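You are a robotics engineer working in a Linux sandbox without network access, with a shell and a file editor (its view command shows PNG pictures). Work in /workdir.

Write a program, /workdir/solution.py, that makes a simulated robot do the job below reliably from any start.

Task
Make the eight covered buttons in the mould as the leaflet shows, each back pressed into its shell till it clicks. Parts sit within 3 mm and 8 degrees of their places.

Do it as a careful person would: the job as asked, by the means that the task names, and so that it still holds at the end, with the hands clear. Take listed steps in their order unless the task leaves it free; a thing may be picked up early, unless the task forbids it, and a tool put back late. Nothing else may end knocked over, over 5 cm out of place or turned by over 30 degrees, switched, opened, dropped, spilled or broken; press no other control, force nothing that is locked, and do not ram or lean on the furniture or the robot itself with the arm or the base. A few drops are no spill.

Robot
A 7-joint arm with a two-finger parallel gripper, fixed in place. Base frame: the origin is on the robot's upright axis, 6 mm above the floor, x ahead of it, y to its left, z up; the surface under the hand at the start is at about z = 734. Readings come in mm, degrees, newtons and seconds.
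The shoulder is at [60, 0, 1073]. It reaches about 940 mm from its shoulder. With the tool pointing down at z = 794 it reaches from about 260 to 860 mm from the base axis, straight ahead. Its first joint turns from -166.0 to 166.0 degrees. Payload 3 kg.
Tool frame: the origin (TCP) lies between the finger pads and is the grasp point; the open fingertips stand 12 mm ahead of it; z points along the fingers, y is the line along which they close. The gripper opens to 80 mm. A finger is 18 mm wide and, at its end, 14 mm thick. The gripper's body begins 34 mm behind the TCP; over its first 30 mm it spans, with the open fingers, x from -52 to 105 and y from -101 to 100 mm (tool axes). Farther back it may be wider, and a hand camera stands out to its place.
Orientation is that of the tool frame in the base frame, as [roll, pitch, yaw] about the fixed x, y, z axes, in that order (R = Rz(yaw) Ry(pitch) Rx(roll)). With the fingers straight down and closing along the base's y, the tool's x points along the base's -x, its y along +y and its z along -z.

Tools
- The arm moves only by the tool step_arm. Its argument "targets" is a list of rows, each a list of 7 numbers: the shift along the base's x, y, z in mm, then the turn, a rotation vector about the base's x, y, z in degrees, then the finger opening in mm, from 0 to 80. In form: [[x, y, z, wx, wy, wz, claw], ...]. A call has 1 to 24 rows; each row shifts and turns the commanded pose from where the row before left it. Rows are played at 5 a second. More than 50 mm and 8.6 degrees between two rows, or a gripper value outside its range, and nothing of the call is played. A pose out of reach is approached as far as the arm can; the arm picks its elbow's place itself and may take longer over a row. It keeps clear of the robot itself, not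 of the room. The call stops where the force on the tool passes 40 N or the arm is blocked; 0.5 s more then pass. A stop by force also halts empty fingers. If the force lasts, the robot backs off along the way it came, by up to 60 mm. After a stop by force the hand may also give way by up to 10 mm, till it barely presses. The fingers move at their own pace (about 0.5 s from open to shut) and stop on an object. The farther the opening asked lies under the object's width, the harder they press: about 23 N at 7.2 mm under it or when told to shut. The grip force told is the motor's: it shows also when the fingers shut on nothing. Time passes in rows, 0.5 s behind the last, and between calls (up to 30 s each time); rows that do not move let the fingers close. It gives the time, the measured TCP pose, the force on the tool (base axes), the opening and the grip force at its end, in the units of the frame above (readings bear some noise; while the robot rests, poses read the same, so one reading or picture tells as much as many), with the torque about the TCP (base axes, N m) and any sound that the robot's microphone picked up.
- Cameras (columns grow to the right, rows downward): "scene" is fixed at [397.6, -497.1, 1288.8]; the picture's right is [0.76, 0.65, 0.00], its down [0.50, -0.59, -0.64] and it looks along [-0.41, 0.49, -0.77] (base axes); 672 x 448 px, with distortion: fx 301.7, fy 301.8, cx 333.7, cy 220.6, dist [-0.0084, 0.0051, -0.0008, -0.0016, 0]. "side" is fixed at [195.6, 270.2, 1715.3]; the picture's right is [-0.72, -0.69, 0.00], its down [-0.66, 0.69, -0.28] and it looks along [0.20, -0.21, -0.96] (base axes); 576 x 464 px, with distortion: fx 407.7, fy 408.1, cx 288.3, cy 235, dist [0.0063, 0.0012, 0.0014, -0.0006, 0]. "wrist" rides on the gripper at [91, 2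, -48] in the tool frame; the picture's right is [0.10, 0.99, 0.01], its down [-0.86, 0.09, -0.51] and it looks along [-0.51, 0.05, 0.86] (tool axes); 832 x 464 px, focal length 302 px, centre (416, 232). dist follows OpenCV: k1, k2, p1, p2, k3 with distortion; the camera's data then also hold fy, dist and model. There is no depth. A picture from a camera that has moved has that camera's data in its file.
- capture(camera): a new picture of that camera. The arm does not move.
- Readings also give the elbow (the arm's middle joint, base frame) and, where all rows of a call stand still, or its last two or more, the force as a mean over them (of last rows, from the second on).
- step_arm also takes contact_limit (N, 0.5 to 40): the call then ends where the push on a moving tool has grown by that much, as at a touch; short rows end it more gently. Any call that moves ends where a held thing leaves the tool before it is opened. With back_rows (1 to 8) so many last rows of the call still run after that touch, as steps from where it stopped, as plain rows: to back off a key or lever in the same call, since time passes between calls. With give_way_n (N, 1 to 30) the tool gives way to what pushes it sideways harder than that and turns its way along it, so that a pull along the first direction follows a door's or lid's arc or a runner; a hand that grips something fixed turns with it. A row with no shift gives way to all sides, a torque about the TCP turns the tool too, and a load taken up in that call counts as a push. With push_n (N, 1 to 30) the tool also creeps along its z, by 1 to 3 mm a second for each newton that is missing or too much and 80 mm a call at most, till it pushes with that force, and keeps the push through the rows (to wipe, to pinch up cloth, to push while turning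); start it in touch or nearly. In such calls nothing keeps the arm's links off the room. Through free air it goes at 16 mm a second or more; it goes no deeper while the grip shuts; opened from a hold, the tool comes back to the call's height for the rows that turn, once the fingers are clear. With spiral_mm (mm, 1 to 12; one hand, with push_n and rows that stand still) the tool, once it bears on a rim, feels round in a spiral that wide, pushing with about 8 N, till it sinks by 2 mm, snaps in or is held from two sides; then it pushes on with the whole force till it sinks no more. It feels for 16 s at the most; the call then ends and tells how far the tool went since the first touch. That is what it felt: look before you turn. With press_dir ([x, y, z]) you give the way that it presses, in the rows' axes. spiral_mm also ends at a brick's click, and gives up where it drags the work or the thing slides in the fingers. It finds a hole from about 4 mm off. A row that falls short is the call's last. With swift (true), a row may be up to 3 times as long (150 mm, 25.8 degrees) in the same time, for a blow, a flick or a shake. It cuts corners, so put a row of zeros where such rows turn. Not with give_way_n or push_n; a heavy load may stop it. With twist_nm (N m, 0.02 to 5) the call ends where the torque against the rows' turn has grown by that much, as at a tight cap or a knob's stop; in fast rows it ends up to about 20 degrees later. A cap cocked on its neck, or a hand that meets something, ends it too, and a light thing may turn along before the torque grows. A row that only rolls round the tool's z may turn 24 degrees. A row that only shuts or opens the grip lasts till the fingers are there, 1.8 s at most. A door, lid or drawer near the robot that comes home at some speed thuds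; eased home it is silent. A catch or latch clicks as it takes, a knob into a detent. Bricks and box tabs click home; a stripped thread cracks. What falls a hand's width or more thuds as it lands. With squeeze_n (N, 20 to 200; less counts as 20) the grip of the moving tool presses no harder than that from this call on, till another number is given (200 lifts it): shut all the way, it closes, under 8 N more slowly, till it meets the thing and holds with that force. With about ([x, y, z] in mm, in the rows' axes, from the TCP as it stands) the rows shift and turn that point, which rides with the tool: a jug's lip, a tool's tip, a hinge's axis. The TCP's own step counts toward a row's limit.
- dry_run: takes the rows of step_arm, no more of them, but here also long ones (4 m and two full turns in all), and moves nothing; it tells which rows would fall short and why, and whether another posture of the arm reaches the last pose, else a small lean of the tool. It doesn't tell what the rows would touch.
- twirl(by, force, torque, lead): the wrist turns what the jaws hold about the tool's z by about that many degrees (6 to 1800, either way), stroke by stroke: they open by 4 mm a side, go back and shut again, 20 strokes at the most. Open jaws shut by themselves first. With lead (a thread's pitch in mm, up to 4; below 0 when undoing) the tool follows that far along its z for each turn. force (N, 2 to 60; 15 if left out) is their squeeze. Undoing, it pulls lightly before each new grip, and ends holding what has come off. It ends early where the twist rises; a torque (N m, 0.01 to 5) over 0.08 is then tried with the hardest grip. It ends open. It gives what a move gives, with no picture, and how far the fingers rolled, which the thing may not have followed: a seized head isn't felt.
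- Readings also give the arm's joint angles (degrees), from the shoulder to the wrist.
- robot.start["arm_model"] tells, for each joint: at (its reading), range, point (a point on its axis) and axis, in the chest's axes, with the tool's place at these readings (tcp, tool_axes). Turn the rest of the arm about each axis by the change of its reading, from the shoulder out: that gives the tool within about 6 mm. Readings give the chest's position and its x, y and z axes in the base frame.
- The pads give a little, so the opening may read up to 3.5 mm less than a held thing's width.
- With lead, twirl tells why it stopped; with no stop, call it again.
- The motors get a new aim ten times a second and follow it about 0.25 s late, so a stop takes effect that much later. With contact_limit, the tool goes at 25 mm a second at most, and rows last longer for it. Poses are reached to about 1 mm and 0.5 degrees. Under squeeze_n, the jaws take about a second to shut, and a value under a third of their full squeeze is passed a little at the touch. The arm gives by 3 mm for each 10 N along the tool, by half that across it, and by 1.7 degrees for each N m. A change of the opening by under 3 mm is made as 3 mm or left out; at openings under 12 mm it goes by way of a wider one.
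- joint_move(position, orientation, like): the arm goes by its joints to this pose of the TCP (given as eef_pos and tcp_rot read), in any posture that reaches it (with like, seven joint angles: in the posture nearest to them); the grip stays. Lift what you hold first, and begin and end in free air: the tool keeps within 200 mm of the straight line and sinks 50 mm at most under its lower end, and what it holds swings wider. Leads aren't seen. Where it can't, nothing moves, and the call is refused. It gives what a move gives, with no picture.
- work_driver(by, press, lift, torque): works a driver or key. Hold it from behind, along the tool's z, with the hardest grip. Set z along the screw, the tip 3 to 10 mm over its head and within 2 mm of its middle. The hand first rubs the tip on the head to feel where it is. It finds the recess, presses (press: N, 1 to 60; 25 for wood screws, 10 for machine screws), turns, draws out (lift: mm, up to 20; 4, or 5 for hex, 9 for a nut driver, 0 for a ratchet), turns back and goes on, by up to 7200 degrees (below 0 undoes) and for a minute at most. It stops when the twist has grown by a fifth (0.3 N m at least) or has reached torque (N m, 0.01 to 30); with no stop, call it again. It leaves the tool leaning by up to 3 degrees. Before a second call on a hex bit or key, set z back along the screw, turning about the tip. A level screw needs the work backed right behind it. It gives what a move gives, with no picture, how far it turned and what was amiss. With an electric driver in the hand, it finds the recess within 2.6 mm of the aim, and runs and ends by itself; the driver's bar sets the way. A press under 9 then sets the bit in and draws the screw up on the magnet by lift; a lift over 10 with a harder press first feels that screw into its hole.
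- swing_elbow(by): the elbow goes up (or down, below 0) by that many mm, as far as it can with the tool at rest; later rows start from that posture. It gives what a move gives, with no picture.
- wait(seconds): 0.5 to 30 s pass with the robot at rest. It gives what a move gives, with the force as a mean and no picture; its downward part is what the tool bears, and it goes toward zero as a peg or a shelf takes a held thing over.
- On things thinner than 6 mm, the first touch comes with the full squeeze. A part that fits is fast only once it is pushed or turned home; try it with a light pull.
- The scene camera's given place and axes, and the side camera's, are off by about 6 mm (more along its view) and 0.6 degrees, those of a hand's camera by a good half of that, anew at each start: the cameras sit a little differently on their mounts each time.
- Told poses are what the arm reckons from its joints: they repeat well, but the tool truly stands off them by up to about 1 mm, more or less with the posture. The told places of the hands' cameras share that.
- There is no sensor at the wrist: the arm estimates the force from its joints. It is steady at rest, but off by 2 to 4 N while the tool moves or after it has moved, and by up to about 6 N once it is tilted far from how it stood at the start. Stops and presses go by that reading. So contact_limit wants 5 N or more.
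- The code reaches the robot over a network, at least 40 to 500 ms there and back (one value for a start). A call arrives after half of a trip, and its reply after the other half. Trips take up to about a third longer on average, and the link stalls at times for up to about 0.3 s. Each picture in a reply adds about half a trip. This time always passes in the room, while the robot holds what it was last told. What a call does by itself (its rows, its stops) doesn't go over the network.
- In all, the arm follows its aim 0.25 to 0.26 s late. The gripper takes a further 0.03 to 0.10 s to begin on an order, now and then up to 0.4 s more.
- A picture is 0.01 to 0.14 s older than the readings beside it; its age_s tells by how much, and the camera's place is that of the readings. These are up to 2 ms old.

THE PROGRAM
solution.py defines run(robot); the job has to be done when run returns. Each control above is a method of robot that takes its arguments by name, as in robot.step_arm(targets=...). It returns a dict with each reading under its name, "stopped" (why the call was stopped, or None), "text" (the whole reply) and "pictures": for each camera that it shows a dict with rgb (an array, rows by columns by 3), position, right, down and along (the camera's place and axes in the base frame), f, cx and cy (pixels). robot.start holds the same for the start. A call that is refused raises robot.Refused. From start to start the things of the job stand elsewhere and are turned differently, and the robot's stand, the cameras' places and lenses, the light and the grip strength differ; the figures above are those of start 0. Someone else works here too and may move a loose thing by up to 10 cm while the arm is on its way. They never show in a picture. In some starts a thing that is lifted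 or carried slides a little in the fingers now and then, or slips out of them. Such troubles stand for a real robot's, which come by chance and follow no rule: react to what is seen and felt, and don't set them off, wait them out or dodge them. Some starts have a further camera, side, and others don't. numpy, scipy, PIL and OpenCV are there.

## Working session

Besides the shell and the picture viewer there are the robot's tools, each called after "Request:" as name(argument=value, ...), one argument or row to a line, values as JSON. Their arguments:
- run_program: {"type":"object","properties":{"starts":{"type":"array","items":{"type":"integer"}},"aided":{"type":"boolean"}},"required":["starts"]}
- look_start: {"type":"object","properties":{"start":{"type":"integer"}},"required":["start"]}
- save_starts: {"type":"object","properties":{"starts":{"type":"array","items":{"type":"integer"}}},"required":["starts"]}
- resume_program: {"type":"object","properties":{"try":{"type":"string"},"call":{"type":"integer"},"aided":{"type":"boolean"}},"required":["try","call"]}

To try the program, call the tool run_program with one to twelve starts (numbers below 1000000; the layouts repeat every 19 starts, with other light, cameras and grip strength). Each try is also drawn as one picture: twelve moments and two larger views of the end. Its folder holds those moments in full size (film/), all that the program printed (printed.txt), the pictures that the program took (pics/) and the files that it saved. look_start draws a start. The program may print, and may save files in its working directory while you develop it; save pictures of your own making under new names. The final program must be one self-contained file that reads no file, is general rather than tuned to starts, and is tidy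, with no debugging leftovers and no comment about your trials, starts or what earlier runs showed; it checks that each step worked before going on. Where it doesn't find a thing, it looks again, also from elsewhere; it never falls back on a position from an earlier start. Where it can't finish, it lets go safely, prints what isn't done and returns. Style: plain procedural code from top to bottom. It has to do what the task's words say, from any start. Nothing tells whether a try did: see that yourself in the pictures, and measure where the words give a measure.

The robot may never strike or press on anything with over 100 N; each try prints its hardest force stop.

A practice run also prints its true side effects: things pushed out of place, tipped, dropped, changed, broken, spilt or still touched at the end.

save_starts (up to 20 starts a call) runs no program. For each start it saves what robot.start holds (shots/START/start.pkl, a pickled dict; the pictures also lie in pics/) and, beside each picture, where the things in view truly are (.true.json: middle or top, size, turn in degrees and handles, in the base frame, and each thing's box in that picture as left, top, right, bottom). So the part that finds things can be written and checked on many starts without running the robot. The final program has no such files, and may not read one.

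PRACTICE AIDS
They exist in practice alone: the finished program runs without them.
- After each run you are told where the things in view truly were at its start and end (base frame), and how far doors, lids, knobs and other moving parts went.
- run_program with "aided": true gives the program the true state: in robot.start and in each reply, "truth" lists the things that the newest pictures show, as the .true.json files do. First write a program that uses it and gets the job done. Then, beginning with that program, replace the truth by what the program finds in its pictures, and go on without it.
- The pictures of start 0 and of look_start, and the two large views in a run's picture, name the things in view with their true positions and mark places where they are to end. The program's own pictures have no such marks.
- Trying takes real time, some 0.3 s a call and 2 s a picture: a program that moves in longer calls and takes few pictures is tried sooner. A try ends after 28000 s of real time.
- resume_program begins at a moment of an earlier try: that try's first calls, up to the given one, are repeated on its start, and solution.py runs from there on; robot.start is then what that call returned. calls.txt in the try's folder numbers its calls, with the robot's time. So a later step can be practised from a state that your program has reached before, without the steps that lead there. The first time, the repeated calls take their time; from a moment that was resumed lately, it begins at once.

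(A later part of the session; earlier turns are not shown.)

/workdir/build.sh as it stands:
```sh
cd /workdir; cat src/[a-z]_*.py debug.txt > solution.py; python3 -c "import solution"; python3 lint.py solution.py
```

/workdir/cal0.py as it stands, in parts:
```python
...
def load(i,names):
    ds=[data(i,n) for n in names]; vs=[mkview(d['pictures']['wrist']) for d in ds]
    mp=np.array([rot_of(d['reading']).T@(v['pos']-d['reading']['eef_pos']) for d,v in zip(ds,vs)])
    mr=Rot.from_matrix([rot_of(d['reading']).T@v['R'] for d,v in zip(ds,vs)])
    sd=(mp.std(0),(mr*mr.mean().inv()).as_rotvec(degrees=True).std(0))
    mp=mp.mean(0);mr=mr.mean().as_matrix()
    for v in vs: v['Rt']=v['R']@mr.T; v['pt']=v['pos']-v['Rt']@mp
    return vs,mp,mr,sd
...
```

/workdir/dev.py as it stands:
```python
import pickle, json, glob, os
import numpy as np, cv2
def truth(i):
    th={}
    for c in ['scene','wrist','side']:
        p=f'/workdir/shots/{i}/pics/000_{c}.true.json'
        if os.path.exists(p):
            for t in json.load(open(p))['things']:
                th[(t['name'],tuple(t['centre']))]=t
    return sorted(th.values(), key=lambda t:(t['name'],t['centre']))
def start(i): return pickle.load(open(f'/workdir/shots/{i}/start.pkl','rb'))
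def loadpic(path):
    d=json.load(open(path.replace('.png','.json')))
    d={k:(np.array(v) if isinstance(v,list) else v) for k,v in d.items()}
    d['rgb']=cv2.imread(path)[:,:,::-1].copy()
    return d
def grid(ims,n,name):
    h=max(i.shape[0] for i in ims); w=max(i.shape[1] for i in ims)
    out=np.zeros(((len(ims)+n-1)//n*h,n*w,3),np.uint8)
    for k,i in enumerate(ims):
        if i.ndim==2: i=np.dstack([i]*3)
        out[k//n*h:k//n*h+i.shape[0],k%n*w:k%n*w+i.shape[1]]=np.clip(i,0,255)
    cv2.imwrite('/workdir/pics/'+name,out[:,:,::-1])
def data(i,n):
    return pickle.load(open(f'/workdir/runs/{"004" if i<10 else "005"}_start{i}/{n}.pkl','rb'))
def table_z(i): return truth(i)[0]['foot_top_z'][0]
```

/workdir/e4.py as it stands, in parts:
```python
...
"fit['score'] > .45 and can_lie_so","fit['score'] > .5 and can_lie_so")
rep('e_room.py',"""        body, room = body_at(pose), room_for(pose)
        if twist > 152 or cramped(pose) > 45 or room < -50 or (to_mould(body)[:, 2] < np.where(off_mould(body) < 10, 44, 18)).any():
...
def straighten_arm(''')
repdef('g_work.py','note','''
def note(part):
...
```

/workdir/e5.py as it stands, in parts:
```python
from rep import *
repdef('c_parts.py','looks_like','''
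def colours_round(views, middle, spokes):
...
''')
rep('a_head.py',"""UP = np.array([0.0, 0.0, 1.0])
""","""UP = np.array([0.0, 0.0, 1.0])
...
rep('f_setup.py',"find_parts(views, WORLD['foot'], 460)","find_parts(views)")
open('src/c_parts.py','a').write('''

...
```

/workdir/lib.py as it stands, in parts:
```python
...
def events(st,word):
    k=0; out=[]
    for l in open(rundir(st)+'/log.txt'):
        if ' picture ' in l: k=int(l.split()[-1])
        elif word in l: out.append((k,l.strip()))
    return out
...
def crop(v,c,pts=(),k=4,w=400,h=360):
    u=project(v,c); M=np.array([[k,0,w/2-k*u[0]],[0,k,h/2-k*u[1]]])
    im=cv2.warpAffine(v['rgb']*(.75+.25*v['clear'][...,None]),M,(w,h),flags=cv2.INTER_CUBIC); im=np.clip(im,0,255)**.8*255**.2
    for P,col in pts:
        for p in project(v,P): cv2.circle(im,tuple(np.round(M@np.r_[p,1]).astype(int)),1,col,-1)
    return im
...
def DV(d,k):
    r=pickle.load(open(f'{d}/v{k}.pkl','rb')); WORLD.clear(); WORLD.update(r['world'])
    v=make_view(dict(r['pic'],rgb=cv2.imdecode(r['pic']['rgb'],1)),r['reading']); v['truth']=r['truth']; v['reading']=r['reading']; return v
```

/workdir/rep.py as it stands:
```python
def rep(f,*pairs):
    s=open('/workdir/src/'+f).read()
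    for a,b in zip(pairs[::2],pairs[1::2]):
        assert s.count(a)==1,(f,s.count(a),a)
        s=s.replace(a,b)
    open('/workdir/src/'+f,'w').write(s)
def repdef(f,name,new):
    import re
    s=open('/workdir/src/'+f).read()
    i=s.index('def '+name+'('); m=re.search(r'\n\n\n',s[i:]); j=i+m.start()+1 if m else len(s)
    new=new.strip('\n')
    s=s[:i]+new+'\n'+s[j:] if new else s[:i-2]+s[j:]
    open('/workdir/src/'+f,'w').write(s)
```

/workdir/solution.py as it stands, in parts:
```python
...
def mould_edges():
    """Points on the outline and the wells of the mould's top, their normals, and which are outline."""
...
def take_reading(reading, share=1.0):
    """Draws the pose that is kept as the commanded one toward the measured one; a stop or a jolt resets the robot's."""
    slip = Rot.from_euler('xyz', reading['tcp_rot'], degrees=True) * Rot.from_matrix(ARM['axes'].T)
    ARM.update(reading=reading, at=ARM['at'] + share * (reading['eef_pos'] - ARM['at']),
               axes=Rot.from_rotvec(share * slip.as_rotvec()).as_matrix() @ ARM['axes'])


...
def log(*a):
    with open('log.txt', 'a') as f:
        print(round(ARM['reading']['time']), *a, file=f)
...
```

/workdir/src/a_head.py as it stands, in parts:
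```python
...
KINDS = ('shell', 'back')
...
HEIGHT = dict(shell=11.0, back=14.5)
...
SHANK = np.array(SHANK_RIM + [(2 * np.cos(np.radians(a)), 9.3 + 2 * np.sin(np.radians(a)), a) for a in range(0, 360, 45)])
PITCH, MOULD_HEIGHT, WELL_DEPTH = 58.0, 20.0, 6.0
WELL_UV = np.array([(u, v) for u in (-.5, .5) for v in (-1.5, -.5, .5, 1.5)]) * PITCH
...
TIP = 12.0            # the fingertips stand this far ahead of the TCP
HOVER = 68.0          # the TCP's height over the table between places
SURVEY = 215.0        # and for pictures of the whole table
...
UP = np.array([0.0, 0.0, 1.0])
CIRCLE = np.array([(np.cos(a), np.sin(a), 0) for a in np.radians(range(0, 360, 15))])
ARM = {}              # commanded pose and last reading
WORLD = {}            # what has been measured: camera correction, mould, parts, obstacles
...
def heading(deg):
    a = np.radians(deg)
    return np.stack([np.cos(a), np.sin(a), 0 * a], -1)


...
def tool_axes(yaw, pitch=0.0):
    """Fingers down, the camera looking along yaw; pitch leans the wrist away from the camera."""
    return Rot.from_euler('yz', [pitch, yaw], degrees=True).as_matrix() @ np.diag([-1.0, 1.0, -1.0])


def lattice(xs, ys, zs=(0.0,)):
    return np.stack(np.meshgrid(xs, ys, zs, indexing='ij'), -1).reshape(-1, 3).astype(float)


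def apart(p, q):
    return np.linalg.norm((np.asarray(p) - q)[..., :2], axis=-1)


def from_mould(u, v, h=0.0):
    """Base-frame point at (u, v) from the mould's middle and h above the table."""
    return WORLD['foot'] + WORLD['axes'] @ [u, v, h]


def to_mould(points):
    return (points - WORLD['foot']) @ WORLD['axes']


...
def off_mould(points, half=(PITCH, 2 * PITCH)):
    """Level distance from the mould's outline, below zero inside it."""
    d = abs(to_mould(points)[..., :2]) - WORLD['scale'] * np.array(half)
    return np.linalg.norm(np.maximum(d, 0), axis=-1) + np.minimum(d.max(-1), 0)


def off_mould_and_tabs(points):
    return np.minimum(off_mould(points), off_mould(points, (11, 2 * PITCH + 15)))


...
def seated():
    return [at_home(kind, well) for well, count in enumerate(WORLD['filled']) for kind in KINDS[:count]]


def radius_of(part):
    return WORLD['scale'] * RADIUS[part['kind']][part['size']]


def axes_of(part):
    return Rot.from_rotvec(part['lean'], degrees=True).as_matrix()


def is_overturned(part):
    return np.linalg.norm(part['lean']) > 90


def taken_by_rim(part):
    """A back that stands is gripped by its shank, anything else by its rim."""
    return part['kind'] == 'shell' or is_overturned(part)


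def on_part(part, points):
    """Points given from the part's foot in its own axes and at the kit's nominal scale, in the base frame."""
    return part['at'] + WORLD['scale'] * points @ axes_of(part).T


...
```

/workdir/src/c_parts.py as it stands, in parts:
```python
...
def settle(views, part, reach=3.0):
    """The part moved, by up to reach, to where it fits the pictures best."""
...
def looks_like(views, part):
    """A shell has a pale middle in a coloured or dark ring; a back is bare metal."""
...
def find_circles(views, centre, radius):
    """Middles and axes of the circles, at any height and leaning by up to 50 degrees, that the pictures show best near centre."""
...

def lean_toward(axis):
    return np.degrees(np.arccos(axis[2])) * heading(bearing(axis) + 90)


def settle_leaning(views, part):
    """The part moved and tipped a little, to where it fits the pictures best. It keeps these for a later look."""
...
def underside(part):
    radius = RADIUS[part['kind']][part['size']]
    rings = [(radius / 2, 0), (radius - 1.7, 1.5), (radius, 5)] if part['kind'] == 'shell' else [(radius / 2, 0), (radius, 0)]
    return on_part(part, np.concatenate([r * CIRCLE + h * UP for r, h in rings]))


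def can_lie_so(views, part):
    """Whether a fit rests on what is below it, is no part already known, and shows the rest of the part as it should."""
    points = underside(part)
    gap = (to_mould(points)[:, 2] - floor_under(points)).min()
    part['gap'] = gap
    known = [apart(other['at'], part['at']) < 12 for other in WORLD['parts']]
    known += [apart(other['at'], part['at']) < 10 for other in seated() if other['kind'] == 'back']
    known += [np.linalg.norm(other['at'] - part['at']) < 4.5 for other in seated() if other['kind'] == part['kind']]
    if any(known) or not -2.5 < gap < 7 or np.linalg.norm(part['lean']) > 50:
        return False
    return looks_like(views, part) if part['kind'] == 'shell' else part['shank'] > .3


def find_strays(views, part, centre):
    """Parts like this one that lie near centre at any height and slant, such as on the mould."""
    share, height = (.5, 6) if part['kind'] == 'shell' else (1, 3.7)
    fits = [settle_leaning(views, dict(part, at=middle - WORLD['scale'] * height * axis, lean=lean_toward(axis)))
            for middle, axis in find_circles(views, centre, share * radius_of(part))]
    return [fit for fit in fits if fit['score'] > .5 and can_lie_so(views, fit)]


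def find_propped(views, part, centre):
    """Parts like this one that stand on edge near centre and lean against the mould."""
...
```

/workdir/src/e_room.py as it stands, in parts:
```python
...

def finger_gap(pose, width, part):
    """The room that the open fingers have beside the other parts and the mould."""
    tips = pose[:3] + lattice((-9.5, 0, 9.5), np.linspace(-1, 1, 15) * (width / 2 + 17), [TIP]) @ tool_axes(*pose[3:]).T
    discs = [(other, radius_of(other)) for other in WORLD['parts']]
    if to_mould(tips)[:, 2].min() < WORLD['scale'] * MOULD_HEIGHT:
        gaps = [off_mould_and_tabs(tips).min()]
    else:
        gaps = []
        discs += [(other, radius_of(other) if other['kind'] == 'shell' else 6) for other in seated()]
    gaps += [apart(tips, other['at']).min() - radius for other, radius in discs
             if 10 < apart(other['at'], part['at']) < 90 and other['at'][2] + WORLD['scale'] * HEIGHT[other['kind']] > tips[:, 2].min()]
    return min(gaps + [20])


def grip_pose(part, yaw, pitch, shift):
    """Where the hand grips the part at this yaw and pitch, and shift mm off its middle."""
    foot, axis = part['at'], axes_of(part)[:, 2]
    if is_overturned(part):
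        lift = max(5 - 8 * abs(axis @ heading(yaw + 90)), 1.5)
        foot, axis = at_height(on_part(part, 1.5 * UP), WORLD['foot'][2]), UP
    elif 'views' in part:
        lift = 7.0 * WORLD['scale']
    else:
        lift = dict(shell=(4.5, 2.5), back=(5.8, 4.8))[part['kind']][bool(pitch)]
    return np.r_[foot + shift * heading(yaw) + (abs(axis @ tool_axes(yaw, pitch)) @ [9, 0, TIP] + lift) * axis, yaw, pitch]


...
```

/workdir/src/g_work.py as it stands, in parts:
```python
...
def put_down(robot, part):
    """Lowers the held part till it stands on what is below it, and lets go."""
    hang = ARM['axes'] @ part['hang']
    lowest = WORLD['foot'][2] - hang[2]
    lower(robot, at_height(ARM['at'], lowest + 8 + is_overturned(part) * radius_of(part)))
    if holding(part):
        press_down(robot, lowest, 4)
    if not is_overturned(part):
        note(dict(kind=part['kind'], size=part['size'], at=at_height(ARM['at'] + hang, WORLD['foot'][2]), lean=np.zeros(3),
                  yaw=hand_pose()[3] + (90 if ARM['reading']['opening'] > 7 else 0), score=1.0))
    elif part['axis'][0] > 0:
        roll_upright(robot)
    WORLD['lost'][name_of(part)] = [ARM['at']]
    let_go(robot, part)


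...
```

View /workdir/pics/t.png

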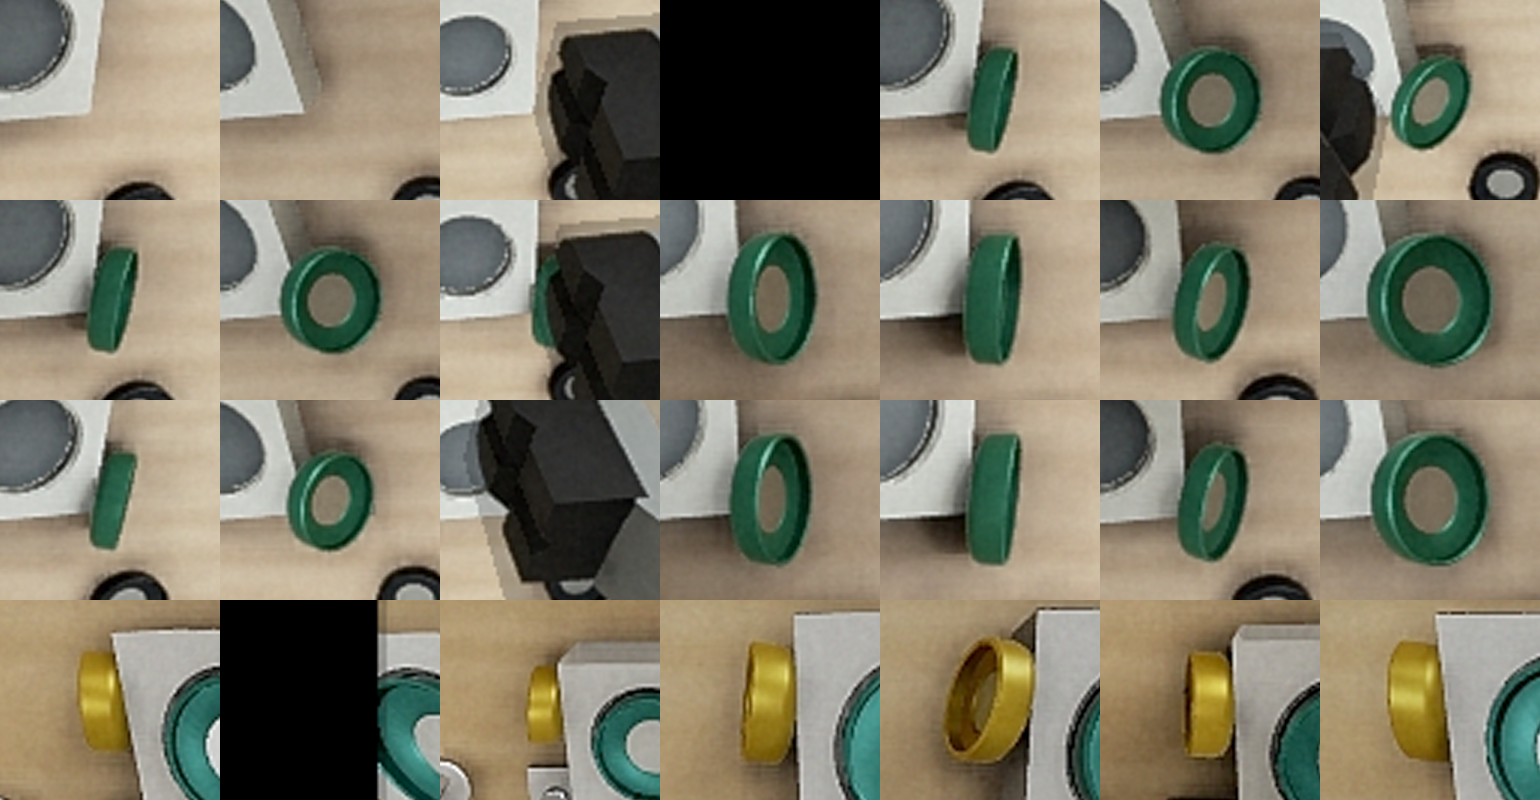

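```bash
cd /workdir && python3 - <<'E'
from rep import *
rep('a_head.py',"""    return np.linalg.norm(part['lean']) > 90""","""    return part['kind'] == 'back' and np.linalg.norm(part['lean']) > 120""")
E
python3 t27.py
```

```text
030_start146 37 large shell 4s 0.70 sh 0.00 lean 59 gap -0.7 True [3.07 0.35 0.11 0.97] | large button shell 58 e 0.5
030_start146 55 large shell 4s 0.65 sh 0.00 lean 57 gap -0.7 True [3.13 0.35 0.1  0.97] | large button shell 58 e 0.4
030_start149 59 small shell 4s 0.56 sh 0.00 lean 74 gap -0.0 True [1.71 0.13 0.1  1.  ] | small button shell 76 e 0.8
030_start146 15 large shell 5s 0.57 sh 0.00 lean 79 gap -1.8 False [0.93 0.71 0.36 1.  ] | large button shell 14 e 63.0
030_start146 95 medium shell 5s 0.58 sh 0.00 lean 73 gap 2.4 False [1.   0.69 0.31 1.  ] | large button shell 58 e 43.4
030_start146 110 medium shell 4s 0.58 sh 0.00 lean 79 gap -0.2 False [1.01 0.69 0.37 1.  ] | medium button shell 14 e 37.1
030_start146 134 small shell 4s 0.79 sh 0.00 lean 110 gap -23.4 False None | large button shell 0 e 23.4
030_start146 162 large back 3s 0.51 sh 0.15 lean 76 gap -1.8 False [0.96 0.7  0.36 1.  ] | large button shell 0 e 35.5
030_start146 186 medium back 5s 0.53 sh 0.23 lean 78 gap -8.1 True [0.98 0.98 0.91 1.  ] | large button shell 0 e 29.5
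030_start146 197 medium back 5s 0.52 sh 0.25 lean 77 gap -6.5 True [0.96 0.96 0.91 1.  ] | large button shell 0 e 35.7
030_start146 208 medium back 5s 0.54 sh 0.26 lean 78 gap -8.6 True [0.98 0.97 0.9  1.  ] | large button shell 0 e 29.7
030_start146 219 medium back 5s 0.54 sh 0.24 lean 78 gap -8.8 True [1.   0.97 0.92 1.  ] | large button shell 0 e 29.3
030_start147 22 large shell 3s 0.57 sh 0.00 lean 80 gap -0.9 False [1.   0.45 0.21 1.  ] | large button shell 0 e 90.2
030_start147 37 large shell 3s 0.49 sh 0.00 lean 79 gap -1.2 False [1.04 0.42 0.18 1.  ] | large button shell 17 e 51.3
030_start147 65 medium shell 4s 0.60 sh 0.00 lean 70 gap -20.2 False None | large button shell 0 e 27.7
030_start147 80 medium shell 5s 0.54 sh 0.00 lean 80 gap -0.3 False [1.02 0.44 0.22 1.  ] | large button shell 0 e 34.7
030_start147 95 small shell 4s 0.68 sh 0.00 lean 94 gap -23.8 False None | large button shell 0 e 25.2
030_start147 125 medium back 5s 0.53 sh 0.11 lean 71 gap -5.4 True [1.04 0.97 0.87 1.  ] | large button shell 0 e 31.4
030_start148 12 large shell 3s 0.46 sh 0.00 lean 68 gap -1.3 False [1.12 0.51 0.28 1.  ] | large button shell 14 e 105.4
030_start148 27 large shell 3s 0.52 sh 0.00 lean 78 gap -0.3 False [1.02 0.54 0.32 1.  ] | large button shell 14 e 58.2
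030_start148 45 medium shell 4s 0.55 sh 0.00 lean 71 gap 1.7 False [1.23 0.52 0.26 1.  ] | large button shell 0 e 35.4
030_start148 63 medium shell 3s 0.50 sh 0.00 lean 78 gap 1.4 False [1.02 0.55 0.36 1.  ] | large button shell 0 e 35.1
030_start148 106 small back 5s 0.61 sh 0.09 lean 75 gap -8.0 False None | large button shell 0 e 36.2
030_start149 26 medium shell 4s 0.56 sh 0.00 lean 80 gap -0.3 False [1.02 0.57 0.37 1.  ] | large button shell 0 e 46.2
030_start149 41 medium shell 5s 0.56 sh 0.00 lean 78 gap -21.6 False [0.95 0.96 0.82 1.  ] | large button shell 0 e 24.9
030_start149 129 medium back 4s 0.55 sh 0.16 lean 86 gap -0.3 False [0.99 0.62 0.43 1.  ] | medium button shell 0 e 33.2
030_start149 145 medium back 6s 0.56 sh 0.21 lean 78 gap -8.8 True [0.97 0.95 0.82 1.  ] | large button shell 0 e 30.2
```

View /workdir/pics/t.png

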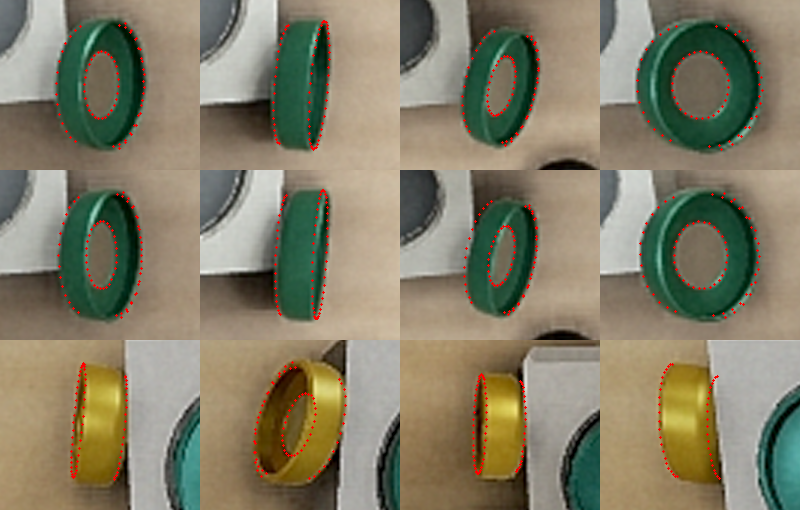

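```bash
cd /workdir && python3 - <<'E'
from rep import *
import re
s=open('src/c_parts.py').read()
s=re.sub(r'def find_propped.*?\n\n\ndef ','def ',s,flags=re.S,count=1)
open('src/c_parts.py','w').write(s)
rep('c_parts.py','''def lean_toward(axis):''','''def propped_guesses(views, part, centre):
    """For places along the mould's walls near centre, the best fit of a part that stands on edge and leans on the wall."""
    points, normals, outer = mould_edges()
    for point, normal in zip(points[outer][::6], normals[outer][::6]):
        place = from_mould(*WORLD['scale'] * (point + 4 * normal))
        if apart(place, centre) < 100:
            fits = [dict(part, at=place, lean=slope * np.cross(UP, WORLD['axes'] @ normal)) for slope in range(50, 86, 7)]
            fits = [settle(views, dict(fit, at=place - to_mould(underside(fit))[:, 2].min() * UP), 9.0) for fit in fits]
            yield max(fits, key=lambda fit: fit['score'])


def lean_toward(axis):''',
'''    if any(known) or not -2.5 < gap < 7 or np.linalg.norm(part['lean']) > 50:
        return False
    return looks_like(views, part) if part['kind'] == 'shell' else part['shank'] > .3
''','''    steepest = 88 if abs(off_mould(part['at'])) < 9 else 50
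    facing = [view for view in views if (view['pos'] - part['at']) @ axes_of(part)[:, 2] > .5 * np.linalg.norm(view['pos'] - part['at'])]
    if any(known) or not facing or not -2.5 < gap < 7 or np.linalg.norm(part['lean']) > steepest:
        return False
    return looks_like(facing, part) if part['kind'] == 'shell' else part['shank'] > .3
''',
'''    fits = [settle_leaning(views, dict(part, at=middle - WORLD['scale'] * height * axis, lean=lean_toward(axis)))
            for middle, axis in find_circles(views, centre, share * radius_of(part))]
''','''    guesses = [dict(part, at=middle - WORLD['scale'] * height * axis, lean=lean_toward(axis))
               for middle, axis in find_circles(views, centre, share * radius_of(part))]
    fits = [settle_leaning(views, guess) for guess in [*guesses, *propped_guesses(views, part, centre)]]
''')
rep('a_head.py','''def is_overturned(part):''','''def is_on_edge(part):
    return np.linalg.norm(part['lean']) > 40


def is_overturned(part):''',"""part['kind'] == 'shell' or is_overturned(part)""","""part['kind'] == 'shell' or is_on_edge(part)""")
repdef('e_room.py','grip_pose','''def grip_pose(part, yaw, pitch, shift):
    """Where the hand grips the part at this yaw and pitch, shifted off its middle."""
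    axis, tool = axes_of(part)[:, 2], tool_axes(yaw, pitch)
    if is_on_edge(part):
        overlap = 4.5 + 8 * abs(axis @ tool[:, 1])
        at = on_part(part, (7 if part['kind'] == 'shell' else 1.5) * UP) - tool @ [2 * shift, 0, TIP - overlap]
        return np.r_[at[:2], max(at[2], WORLD['foot'][2] + abs(tool[2]) @ FINGER_CORNER + 1.5), yaw, pitch]
    lift = 7.0 * WORLD['scale'] if 'views' in part else dict(shell=(4.5, 2.5), back=(5.8, 4.8))[part['kind']][bool(pitch)]
    return np.r_[part['at'] + shift * heading(yaw) + (abs(axis @ tool) @ FINGER_CORNER + lift) * axis, yaw, pitch]
''')
rep('a_head.py','''HOVER = 68''','''FINGER_CORNER = np.array([9.0, 0.0, TIP])
HOVER = 68''')
rep('g_work.py','''lowest + 8 + is_overturned(part)''','''lowest + 8 + is_on_edge(part)''','''    if not is_overturned(part):
        note''','''    if not is_on_edge(part):
        note''',"""    elif part['axis'][0] > 0:""","""    elif is_overturned(part) and part['axis'][0] > 0:""")
E
grep -n "SEARCH large shell" runs/030_start146/log.txt | sed -n 3p;  awk '$2>273 && $2<279' runs/030_start146/calls.txt | tr '\n' ';'; awk '$2>487 && $2<494' runs/030_start149/calls.txt | tr '\n' ';'; awk '$2>1329 && $2<1336' runs/030_start146/calls.txt | tr '\n' ';'
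cat > dev_prop.txt <<'E'


_keep = keep
def keep(reply):
    _keep(reply)
    for t in reply.get('truth') or []:
        if 'button' in t['name'] and apart(t['centre'], ARM['at']) < 40 and off_mould(np.array(t['centre'])) > 0:
            log('      TRUE', t['name'], to_mould(np.array(t['centre'])).round(1), t['tilt'], t['yaw'])
def run(robot):
    t = robot.start['time']
    CASE = min([(276, ('030_start146',38,0,'shell')), (490, ('030_start149',60,2,'shell')), (1332, ('030_start146',163,0,'back'))], key=lambda c: abs(c[0]-t))[1]
    ARM.update(at=np.zeros(3), axes=np.eye(3), claw=80.0, held=None)
    WORLD.update(pickle.load(open('/workdir/runs/%s/v%d.pkl' % CASE[:2], 'rb'))['world'], room=np.full((621, 621), 99.), in_vain=[], failed=[])
    take_reading(robot.start)
    n = KINDS.index(CASE[3])
    well = [w for w in range(8) if WORLD['well_sizes'][w] == CASE[2] and WORLD['filled'][w] == n][0]
    for k in range(4):
        if WORLD['filled'][well] == n:
            (seat_shell, seat_back)[n](robot, well)
    print(WORLD['filled'][well])
E
sh build.sh; cat dev_prop.txt >> solution.py
```

```text
247:276 SEARCH large shell
161 273.3 s step_arm;162 274.5 s step_arm;163 275.3 s step_arm;164 276.1 s step_arm;165 278.6 s step_arm;318 487.3 s step_arm;319 488.6 s step_arm;320 489.4 s step_arm;321 490.2 s step_arm;322 492.1 s step_arm;323 493.1 s step_arm;324 493.2 s capture;699 1330.0 s step_arm;700 1331.0 s step_arm;701 1331.7 s step_arm;702 1334.8 s step_arm;703 1335.7 s step_arm;704 1335.8 s capture;unused globals set()
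```

Request:
resume_program(
  try="030_start146",
  call=164,
  aided=true,
)

```text
start 146: the program ran to its end; ended at 429 s after 86 calls; force stops 0; side effects: none; picture: runs/032_start146/film.png
truly, at the start (base frame, mm): large button shell middle [584.0, 4.0, 754.0], turned -120.0 degrees; medium button shell middle [645.0, 47.0, 754.0], turned -132.0 degrees; large button shell middle [511.0, 28.0, 754.0], turned -106.0 degrees; small button shell middle [602.0, 130.0, 754.0], turned -100.0 degrees; medium button shell middle [459.0, 1.0, 754.0], turned -102.0 degrees; small button shell middle [405.0, -419.0, 754.0], turned -122.0 degrees; medium button shell middle [654.0, -119.0, 754.0], turned -162.0 degrees; large button shell middle [686.0, 72.0, 754.0], turned -132.0 degrees; large button back middle [289.0, -350.0, 755.0], turned 70.0 degrees; medium button back middle [447.0, -475.0, 755.0], turned 140.0 degrees; large button back middle [235.0, -237.0, 755.0], turned -75.0 degrees; small button back middle [408.0, -118.0, 755.0], turned 149.0 degrees; medium button back middle [508.0, 117.0, 755.0], turned 103.0 degrees; small button back middle [309.0, -239.0, 755.0], turned -164.0 degrees; medium button back middle [347.0, -368.0, 755.0], turned 92.0 degrees; large button back middle [442.0, -370.0, 755.0], turned -147.0 degrees
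truly, at the end (base frame, mm): large button shell middle [499.0, -211.0, 767.0], turned 112.0 degrees; medium button shell middle [645.0, 47.0, 754.0], turned -132.0 degrees; large button shell middle [559.0, -121.0, 767.0], turned 92.0 degrees; small button shell middle [602.0, 130.0, 754.0], turned -100.0 degrees; medium button shell middle [459.0, 1.0, 754.0], turned -102.0 degrees; small button shell middle [405.0, -419.0, 754.0], turned -122.0 degrees; medium button shell middle [654.0, -119.0, 754.0], turned -162.0 degrees; large button shell middle [425.0, -226.0, 767.0], turned 160.0 degrees; large button back middle [289.0, -350.0, 755.0], turned 70.0 degrees; medium button back middle [447.0, -475.0, 755.0], turned 140.0 degrees; large button back middle [235.0, -237.0, 755.0], turned -75.0 degrees; small button back middle [408.0, -118.0, 755.0], turned 149.0 degrees; medium button back middle [508.0, 117.0, 755.0], turned 103.0 degrees; small button back middle [309.0, -239.0, 755.0], turned -164.0 degrees; medium button back middle [347.0, -368.0, 755.0], turned 92.0 degrees; large button back middle [442.0, -370.0, 755.0], turned -147.0 degrees
1
```

Request:
resume_program(
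  try="030_start149",
  call=321,
  aided=true,
)

```text
start 149: the program ran to its end; ended at 872 s after 153 calls; force stops 0; side effects: none; picture: runs/033_start149/film.png
truly, at the start (base frame, mm): large button shell middle [739.0, 416.0, 749.0], turned 82.0 degrees; medium button shell middle [291.0, 560.0, 749.0], turned -17.0 degrees; large button shell middle [204.0, 370.0, 749.0], turned 2.0 degrees; small button shell middle [235.0, 654.0, 749.0], turned -33.0 degrees; medium button shell middle [310.0, 649.0, 749.0], turned -21.0 degrees; small button shell middle [157.0, 496.0, 749.0], turned -117.0 degrees; medium button shell middle [264.0, 501.0, 749.0], turned -108.0 degrees; large button shell middle [182.0, 567.0, 749.0], turned -26.0 degrees; large button back middle [649.0, 97.0, 751.0], turned -36.0 degrees; medium button back middle [756.0, 311.0, 751.0], turned 106.0 degrees; large button back middle [488.0, 260.0, 751.0], turned 139.0 degrees; small button back middle [584.0, 337.0, 751.0], turned -156.0 degrees; medium button back middle [649.0, 373.0, 751.0], turned 104.0 degrees; small button back middle [345.0, 325.0, 751.0], turned 27.0 degrees; medium button back middle [602.0, 212.0, 751.0], turned 114.0 degrees; large button back middle [289.0, 364.0, 751.0], turned -103.0 degrees
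truly, at the end (base frame, mm): large button shell middle [489.0, 435.0, 762.0], turned 86.0 degrees; medium button shell middle [369.0, 448.0, 762.0], turned 125.0 degrees; large button shell middle [506.0, 360.0, 762.0], turned -130.0 degrees; small button shell middle [528.0, 332.0, 756.0], turned 101.0 degrees; medium button shell middle [460.0, 389.0, 762.0], turned -15.0 degrees; small button shell middle [415.0, 418.0, 762.0], turned -129.0 degrees; medium button shell middle [444.0, 464.0, 762.0], turned -9.0 degrees; large button shell middle [398.0, 493.0, 762.0], turned -51.0 degrees; large button back middle [649.0, 97.0, 751.0], turned -36.0 degrees; medium button back middle [756.0, 311.0, 751.0], turned 106.0 degrees; large button back middle [488.0, 260.0, 751.0], turned 139.0 degrees; small button back middle [584.0, 337.0, 751.0], turned -156.0 degrees; medium button back middle [649.0, 373.0, 751.0], turned 104.0 degrees; small button back middle [345.0, 325.0, 751.0], turned 27.0 degrees; medium button back middle [602.0, 212.0, 751.0], turned 114.0 degrees; large button back middle [289.0, 364.0, 751.0], turned -103.0 degrees
0
```

```bash
cd /workdir && for s in 146 149; do d=$(ls -d runs/*_start$s | tail -1); echo $d; grep -E "TRUE|STRAY|near|plan|ASIDE|STOP|GONE|MISS|LOST|pushed|unreach|SEARCH" $d/log.txt | cut -c1-150 | head -30; done
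```

```text
runs/032_start146
276 SEARCH large shell
284       TRUE small button back [-100.7    0.2    5.7] 0 149.0
289       TRUE medium button back [ -13.6 -242.     5.7] 0 92.0
304       TRUE large button shell [ 52.  115.6  14.7] 58 126.0
304       TRUE medium button shell [105.  135.1   4.7] 0 -162.0
312 ('STRAY', 'large shell', array([ 596.38, -109.21,  762.01]), array([-49.06,  33.1 ,   0.  ]), 0.0, 0.6966782808303833, 0.0)
312 plan {'pose': array([602.9, -99.7, 772.7,  55. ,   0. ]), 'width': 43.3, 'direct': False, 'cost': 151.7, 'gap': 2.7, 'room': 1.9}
350       TRUE large button shell [ 52.  115.6  14.7] 58 126.0
350 near [('large shell', array([ 596.38, -109.21,  762.01]), 0.0, array([-49.06,  33.1 ,   0.  ]), 0.53, 0.0)]
350 plan {'pose': array([602.9, -99.7, 772.7,  55. ,   0. ]), 'width': 43.3, 'direct': False, 'cost': 131.7, 'gap': 2.7, 'room': 1.9}
358 ASIDE False 30.8
384 pushed 6.2
387 SEARCH large shell
395       TRUE small button back [-100.7    0.2    5.7] 0 149.0
398       TRUE medium button back [ -13.6 -242.     5.7] 0 92.0
410 plan {'pose': array([ 350.7, -181.4,  765.8,   15. ,    0. ]), 'width': 43.3, 'direct': True, 'cost': 0.6, 'gap': 20, 'room': 29.6}
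412       TRUE large button shell [-113.4  -83.8    4.7] 0 96.0
412 near [('large shell', array([ 350.42, -181.08,  749.32]), 0.0, array([0., 0., 0.]), 0.79, 0.0)]
412 plan {'pose': array([ 350.4, -181.1,  765.8,   15. ,    0. ]), 'width': 43.3, 'direct': True, 'cost': -19.4, 'gap': 20, 'room': 29.2}
runs/033_start149
490 SEARCH small shell
501       TRUE medium button back [ -99.8 -241.9    6.3] 0 114.0
520       TRUE medium button back [  61.2 -194.7    6.3] 0 104.0
522       TRUE small button shell [ -38.6 -114.9   11.3] 76 101.0
611 SEARCH small shell
651       TRUE medium button back [ -99.8 -241.9    6.3] 0 114.0
670       TRUE medium button back [  61.2 -194.7    6.3] 0 104.0
672       TRUE small button shell [ -38.6 -114.9   11.3] 76 101.0
676 ('STRAY', 'small shell', array([524.48, 335.86, 755.31]), array([47.78, 59.78,  0.  ]), 0.0, 0.6067041004405302, 0.0)
676 plan {'pose': array([533.3, 327.3, 762.8, 130. ,   0. ]), 'width': 32.3, 'direct': False, 'cost': 353.7, 'gap': -0.5, 'room': 63.9}
709       TRUE small button shell [ -38.6 -114.9   11.3] 76 101.0
709 near [('small shell', array([524.8 , 335.86, 755.31]), 0.0, array([49.99, 57.62,  0.  ]), 0.62, 0.0)]
709 plan {'pose': array([533.5, 327.1, 763.1, 130. ,   0. ]), 'width': 32.3, 'direct': False, 'cost': 321.2, 'gap': -0.4, 'room': 64.0}
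715    move [ 533.5  327.1  763.1 -229.9   -0. ] 32.3 e [ 0.   0.6 12. ] [-1.2, 0.2, 1.2] 32.4 {'stopped in row 5': "the force on the tool changed by 
716 MISSED
717 SEARCH small shell
728       TRUE medium button back [ -99.8 -241.9    6.3] 0 114.0
747       TRUE medium button back [  61.2 -194.7    6.3] 0 104.0
749       TRUE small button shell [ -38.6 -114.9   11.3] 76 101.0
753 ('STRAY', 'small shell', array([524.44, 335.37, 754.67]), array([48.11, 57.94,  0.  ]), 0.0, 0.6001999641027976, 0.0)
753 plan {'pose': array([533.2, 326.7, 762.4, 310. ,   0. ]), 'width': 32.3, 'direct': False, 'cost': 311.9, 'gap': 0.1, 'room': 66.7}
787       TRUE small button shell [ -38.6 -114.9   11.3] 76 101.0
787 near [('small shell', array([524.44, 335.37, 755.95]), 0.0, array([48.11, 57.94,  0.  ]), 0.57, 0.0)]
787 plan {'pose': array([533.2, 326.7, 763.7, 310. ,   0. ]), 'width': 32.3, 'direct': False, 'cost': 291.9, 'gap': 0.1, 'room': 66.7}
793    move [533.2 326.7 763.7 -50.    0.1] 32.3 e [ 0.3  0.8 11.3] [-1.0, 0.7, 1.3] 31.8 {'stopped in row 5': "the force on the tool changed by as mu
793 MISSED
794 SEARCH small shell
807       TRUE medium button back [ -99.8 -241.9    6.3] 0 114.0
825       TRUE medium button back [  61.2 -194.7    6.3] 0 104.0
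827       TRUE small button shell [ -38.6 -114.9   11.3] 76 101.0
```

```bash
cd /workdir && cat > t28.py <<'E'
from lib import *
from PIL import Image
np.set_printoptions(legacy='1.25')
d='runs/033_start149'; part=dict(kind='shell',size=2,yaw=0)
E=events(149,'SEARCH')
for (k,l) in E:
    for o in (7,11):
        try: views=[DV(d,k+j) for j in range(o,o+4)]
        except: continue
        c=from_mould(-38.6,-114.9,11.3)
        G=[g for g in propped_guesses(views,part,c) if apart(g['at'],c)<12]
        for g in G[:2]:
            f=settle_leaning(views,g); ok=can_lie_so(views,f)
            print(k,o,to_mould(views[0]['reading']['eef_pos']).round(),round(g['score'],2),round(f['score'],2),ok,round(f['gap'],1),f.get('dbg'),np.linalg.norm(f['lean']).round(),np.linalg.norm(on_part(f,5.5*UP)-c).round(1),np.round([(v['pos']-f['at'])@axes_of(f)[:,2]/np.linalg.norm(v['pos']-f['at']) for v in views],2))
views=[DV(d,k) for k in (E[2][0],E[3][0],E[1][0]+8)]
s=WORLD['scale']; c=from_mould(0,-s*124,0)
Image.fromarray(np.hstack([crop(v,c,[(c+3.5*CIRCLE+h*UP,col) for h,col in ((0,(255,0,0)),(6,(0,255,0)))],k=7,w=400,h=360) for v in views]).astype(np.uint8)).save('pics/t.png')
E
python3 t28.py
```

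```text
0 7 [ 66. -83. 160.] 0.48 0.57 False 0.9 None 75.0 1.5 [ 0.11  0.48  0.16 -0.23]
0 7 [ 66. -83. 160.] 0.48 0.57 False 0.5 None 75.0 1.4 [ 0.11  0.48  0.15 -0.23]
0 11 [ 65. -58. 159.] 0.5 0.59 False 0.5 None 77.0 1.2 [-0.01  0.36  0.02 -0.35]
0 11 [ 65. -58. 159.] 0.5 0.59 False 0.5 None 77.0 1.2 [-0.01  0.36  0.02 -0.35]
18 7 [  45. -104.  161.] 0.47 0.6 True -0.1 [10.14  0.04  0.02  1.  ] 77.0 1.1 [ 0.2   0.55  0.23 -0.18]
18 7 [  45. -104.  161.] 0.46 0.61 True -0.1 [9.55 0.04 0.02 1.  ] 77.0 0.9 [ 0.2   0.55  0.23 -0.18]
18 11 [ -40. -122.   67.] 0.52 0.54 True -0.1 [24.96  0.02  0.01  1.  ] 76.0 0.8 [ 0.83 -0.04 -0.57 -0.49]
18 11 [ -40. -122.   67.] 0.52 0.54 True -0.1 [24.03  0.03  0.01  1.  ] 76.0 0.9 [ 0.83 -0.04 -0.57 -0.49]
29 7 [  45. -104.  161.] 0.47 0.6 True -0.6 [4.4  0.08 0.04 1.  ] 75.0 0.3 [ 0.21  0.56  0.25 -0.16]
29 7 [  45. -104.  161.] 0.47 0.6 True -0.2 [3.29 0.1  0.05 1.  ] 75.0 0.7 [ 0.21  0.56  0.26 -0.16]
29 11 [ -40. -122.   68.] 0.46 0.49 False 0.1 None 78.0 1.1 [-0.39 -0.06 -0.58 -0.5 ]
29 11 [ -40. -122.   68.] 0.46 0.49 False 0.1 None 76.0 1.0 [-0.37 -0.03 -0.57 -0.48]
40 7 [  45. -105.  160.] 0.46 0.59 True -0.4 [5.57 0.07 0.04 1.  ] 77.0 0.7 [ 0.2   0.55  0.23 -0.18]
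40 7 [  45. -105.  160.] 0.46 0.59 True -0.4 [5.81 0.06 0.03 1.  ] 77.0 0.6 [ 0.2   0.55  0.23 -0.18]
```

View /workdir/pics/t.png

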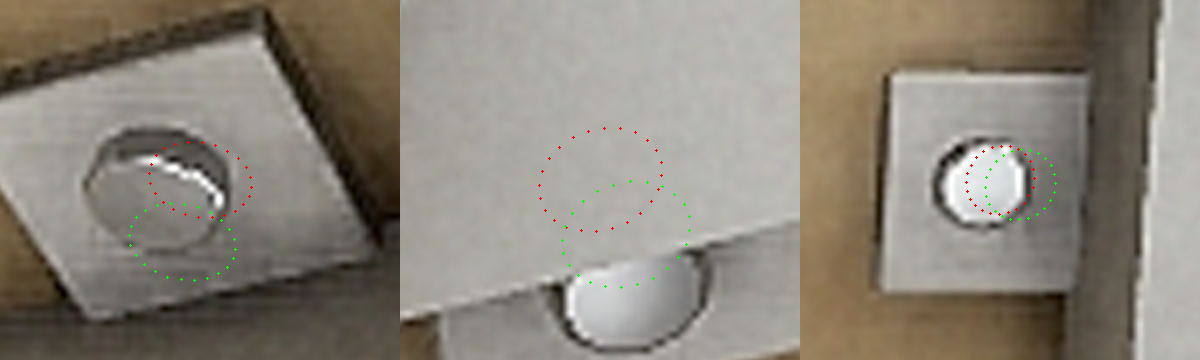

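```bash
cd /workdir && python3 - <<'E'
from rep import *
rep('c_parts.py',"""    facing = [view for view in views if (view['pos'] - part['at']) @ axes_of(part)[:, 2] > .5 * np.linalg.norm(view['pos'] - part['at'])]
    if any(known) or not facing or not""","""    if any(known) or not""",
"""    return looks_like(facing, part) if""","""    rays = [(view['pos'] - part['at']) @ axes_of(part) for view in views]
    facing = np.array([ray[2] / np.linalg.norm(ray) for ray in rays])
    views = [view for view, share in zip(views, facing) if share > facing.max() - .3]
    return looks_like(views, part) if""")
rep('a_head.py','2 * PITCH + 15','2 * PITCH + 22')
repdef('e_room.py','finger_gap','''def finger_gap(pose, width, part):
    """The room that the open fingers have beside the other parts and the mould."""
    tips = pose[:3] + lattice((-9.5, 0, 9.5), np.linspace(-1, 1, 15) * (width / 2 + 17), [TIP]) @ tool_axes(*pose[3:]).T
    lowest = tips[:, 2].min()
    discs = [(other, radius_of(other)) for other in WORLD['parts']]
    discs += [(other, radius_of(other) if other['kind'] == 'shell' else 6) for other in seated()]
    gaps = [apart(tips, other['at']).min() - radius for other, radius in discs
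            if 10 < apart(other['at'], part['at']) < 90 and other['at'][2] + WORLD['scale'] * HEIGHT[other['kind']] > lowest]
    if lowest < WORLD['foot'][2] + WORLD['scale'] * MOULD_HEIGHT:
        gaps.append((off_mould_and_tabs if lowest < WORLD['foot'][2] + TAB_HEIGHT else off_mould)(tips).min())
    return min(gaps + [20])
''')
rep('a_head.py','PITCH, MOULD_HEIGHT, WELL_DEPTH = 58.0, 20.0, 6.0','PITCH, MOULD_HEIGHT, WELL_DEPTH, TAB_HEIGHT = 58.0, 20.0, 6.0, 6.0')
E
sh build.sh; cat dev_prop.txt >> solution.py
```

```text
unused globals set()
```

Request:
resume_program(
  try="030_start149",
  call=321,
  aided=true,
)

```text
start 149: the program ran to its end; ended at 630 s after 81 calls; force stops 0; side effects: none; picture: runs/034_start149/film.png
truly, at the start (base frame, mm): large button shell middle [739.0, 416.0, 749.0], turned 82.0 degrees; medium button shell middle [291.0, 560.0, 749.0], turned -17.0 degrees; large button shell middle [204.0, 370.0, 749.0], turned 2.0 degrees; small button shell middle [235.0, 654.0, 749.0], turned -33.0 degrees; medium button shell middle [310.0, 649.0, 749.0], turned -21.0 degrees; small button shell middle [157.0, 496.0, 749.0], turned -117.0 degrees; medium button shell middle [264.0, 501.0, 749.0], turned -108.0 degrees; large button shell middle [182.0, 567.0, 749.0], turned -26.0 degrees; large button back middle [649.0, 97.0, 751.0], turned -36.0 degrees; medium button back middle [756.0, 311.0, 751.0], turned 106.0 degrees; large button back middle [488.0, 260.0, 751.0], turned 139.0 degrees; small button back middle [584.0, 337.0, 751.0], turned -156.0 degrees; medium button back middle [649.0, 373.0, 751.0], turned 104.0 degrees; small button back middle [345.0, 325.0, 751.0], turned 27.0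 degrees; medium button back middle [602.0, 212.0, 751.0], turned 114.0 degrees; large button back middle [289.0, 364.0, 751.0], turned -103.0 degrees
truly, at the end (base frame, mm): large button shell middle [489.0, 435.0, 762.0], turned 86.0 degrees; medium button shell middle [369.0, 448.0, 762.0], turned 125.0 degrees; large button shell middle [506.0, 360.0, 762.0], turned -130.0 degrees; small button shell middle [535.0, 406.0, 762.0], turned 155.0 degrees; medium button shell middle [460.0, 389.0, 762.0], turned -15.0 degrees; small button shell middle [415.0, 418.0, 762.0], turned -129.0 degrees; medium button shell middle [444.0, 464.0, 762.0], turned -9.0 degrees; large button shell middle [398.0, 493.0, 762.0], turned -51.0 degrees; large button back middle [649.0, 97.0, 751.0], turned -36.0 degrees; medium button back middle [756.0, 311.0, 751.0], turned 106.0 degrees; large button back middle [488.0, 260.0, 751.0], turned 139.0 degrees; small button back middle [584.0, 337.0, 751.0], turned -156.0 degrees; medium button back middle [649.0, 373.0, 751.0], turned 104.0 degrees; small button back middle [345.0, 325.0, 751.0], turned 27.0 degrees; medium button back middle [602.0, 212.0, 751.0], turned 114.0 degrees; large button back middle [289.0, 364.0, 751.0], turned -103.0 degrees
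1
```

Request:
resume_program(
  try="030_start146",
  call=701,
  aided=true,
)

```text
start 146: the program ran to its end; ended at 1617 s after 143 calls; force stops 0; side effects: none; picture: runs/035_start146/film.png
truly, at the start (base frame, mm): large button shell middle [584.0, 4.0, 754.0], turned -120.0 degrees; medium button shell middle [645.0, 47.0, 754.0], turned -132.0 degrees; large button shell middle [511.0, 28.0, 754.0], turned -106.0 degrees; small button shell middle [602.0, 130.0, 754.0], turned -100.0 degrees; medium button shell middle [459.0, 1.0, 754.0], turned -102.0 degrees; small button shell middle [405.0, -419.0, 754.0], turned -122.0 degrees; medium button shell middle [654.0, -119.0, 754.0], turned -162.0 degrees; large button shell middle [686.0, 72.0, 754.0], turned -132.0 degrees; large button back middle [289.0, -350.0, 755.0], turned 70.0 degrees; medium button back middle [447.0, -475.0, 755.0], turned 140.0 degrees; large button back middle [235.0, -237.0, 755.0], turned -75.0 degrees; small button back middle [408.0, -118.0, 755.0], turned 149.0 degrees; medium button back middle [508.0, 117.0, 755.0], turned 103.0 degrees; small button back middle [309.0, -239.0, 755.0], turned -164.0 degrees; medium button back middle [347.0, -368.0, 755.0], turned 92.0 degrees; large button back middle [442.0, -370.0, 755.0], turned -147.0 degrees
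truly, at the end (base frame, mm): large button shell middle [499.0, -211.0, 767.0], turned 109.0 degrees; medium button shell middle [515.0, -92.0, 767.0], turned 173.0 degrees; large button shell middle [599.0, -106.0, 764.0], turned 126.0 degrees; small button shell middle [507.0, -259.0, 761.0], turned -122.0 degrees; medium button shell middle [530.0, -167.0, 767.0], turned -144.0 degrees; small button shell middle [481.0, -178.0, 772.0], turned -87.0 degrees; medium button shell middle [454.0, -181.0, 767.0], turned -83.0 degrees; large button shell middle [425.0, -227.0, 767.0], turned 168.0 degrees; large button back middle [499.0, -211.0, 775.0], turned 57.0 degrees; medium button back middle [447.0, -475.0, 755.0], turned 140.0 degrees; large button back middle [426.0, -227.0, 776.0], turned -124.0 degrees; small button back middle [408.0, -118.0, 755.0], turned 149.0 degrees; medium button back middle [508.0, 117.0, 755.0], turned 103.0 degrees; small button back middle [309.0, -239.0, 755.0], turned -164.0 degrees; medium button back middle [347.0, -368.0, 755.0], turned 92.0 degrees; large button back middle [442.0, -370.0, 755.0], turned -147.0 degrees
2
```

```bash
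cd /workdir && for s in 149 146; do d=$(ls -d runs/*_start$s | tail -1); echo $d; grep -E "STRAY|near|plan|ASIDE|STOP|GONE|MISS|LOST|pushed|unreach|SEARCH|TRUE large button back" $d/log.txt | cut -c1-150 | head -30; done
```

```text
runs/034_start149
490 SEARCH small shell
524 ('STRAY', 'small shell', array([524.72, 335.52, 755.3 ]), array([47.05, 57.61,  0.  ]), 0.0, 0.5547672463214304, 0.0)
524 plan {'pose': array([534.5, 328.1, 764. , 145. ,   0. ]), 'width': 32.3, 'direct': False, 'cost': 134.2, 'gap': 4.1, 'room': 68.8}
557 near [('small shell', array([524.72, 335.52, 755.62]), 0.0, array([48.98, 57.32,  0.  ]), 0.64, 0.0)]
557 plan {'pose': array([534.1, 327.6, 764.7, 140. ,   0. ]), 'width': 32.3, 'direct': False, 'cost': 116.7, 'gap': 3.0, 'room': 67.0}
565 ASIDE False 21.3
582 pushed 7.0
585 SEARCH small shell
610 plan {'pose': array([560.3, 276. , 761.2,  70. ,   0. ]), 'width': 32.3, 'direct': True, 'cost': 0.0, 'gap': 20, 'room': 52.7}
614 near [('small shell', array([560.79, 275.2 , 744.74]), 0.0, array([0., 0., 0.]), 0.67, 0.0)]
614 plan {'pose': array([560.8, 275.2, 761.2,  70. ,   0. ]), 'width': 32.3, 'direct': True, 'cost': -20.0, 'gap': 20, 'room': 52.3}
runs/035_start146
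1331 SEARCH large back
1360       TRUE large button back [ 83.2 -71.2   5.7] 146 -140.0
1368 ('STRAY', 'large back', array([ 520.14, -275.61,  760.89]), array([112.67,  91.24,   0.  ]), 39, 0.5800743103027344, None)
1368 plan {'pose': array([ 520.6, -276.2,  766.9,  304. ,    0. ]), 'width': 39.6, 'direct': False, 'cost': 299.5, 'gap': 3.8, 'room': -21.6}
1406       TRUE large button back [ 83.2 -71.2   5.7] 146 -140.0
1406 near [('large back', array([ 520.44, -275.76,  760.89]), 39, array([112.67,  91.24,   0.  ]), 0.63, None)]
1406 plan {'pose': array([ 520.9, -276.4,  766.9,  304. ,    0. ]), 'width': 39.6, 'direct': False, 'cost': 279.8, 'gap': 4.2, 'room': -21.7}
1414 ASIDE False 30.1
1435 pushed 4.6
1438 SEARCH large back
1472       TRUE large button back [ -39.7 -164.5    5.7] 146 -33.0
1476 ('STRAY', 'large back', array([ 365.77, -291.53,  760.89]), array([-121.59,   78.96,    0.  ]), 147, 0.5840575695037842, None)
1476 plan {'pose': array([ 366.2, -290.9,  767.3,  237. ,    0. ]), 'width': 39.6, 'direct': False, 'cost': 67.2, 'gap': 20, 'room': 14.6}
1518       TRUE large button back [ -39.7 -164.5    5.7] 146 -33.0
1518 near [('large back', array([ 365.92, -291.68,  760.89]), 147, array([-121.59,   78.96,    0.  ]), 0.39, None)]
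1518 plan {'pose': array([ 366.4, -291. ,  767.3,  237. ,    0. ]), 'width': 39.6, 'direct': False, 'cost': 47.2, 'gap': 20, 'room': 14.6}
1525 ASIDE False 30.1
1552 pushed 8.6
1559 SEARCH large back
1584 plan {'pose': array([441.7, -33.7, 767.1, 174. ,   0. ]), 'width': 12.0, 'direct': True, 'cost': 2.7, 'gap': 20, 'room': 38.3}
1591       TRUE large button back [-118.7   89.     5.7] 0 174.0
1591 near [('large back', array([441.87, -33.23, 749.32]), 174.0, array([0., 0., 0.]), 0.75, 0.3230606966013007)]
1591 plan {'pose': array([441.9, -33.2, 767.1, 174. ,   0. ]), 'width': 12.0, 'direct': True, 'cost': -17.2, 'gap': 20, 'room': 38.3}
1614 pushed 16.2
```

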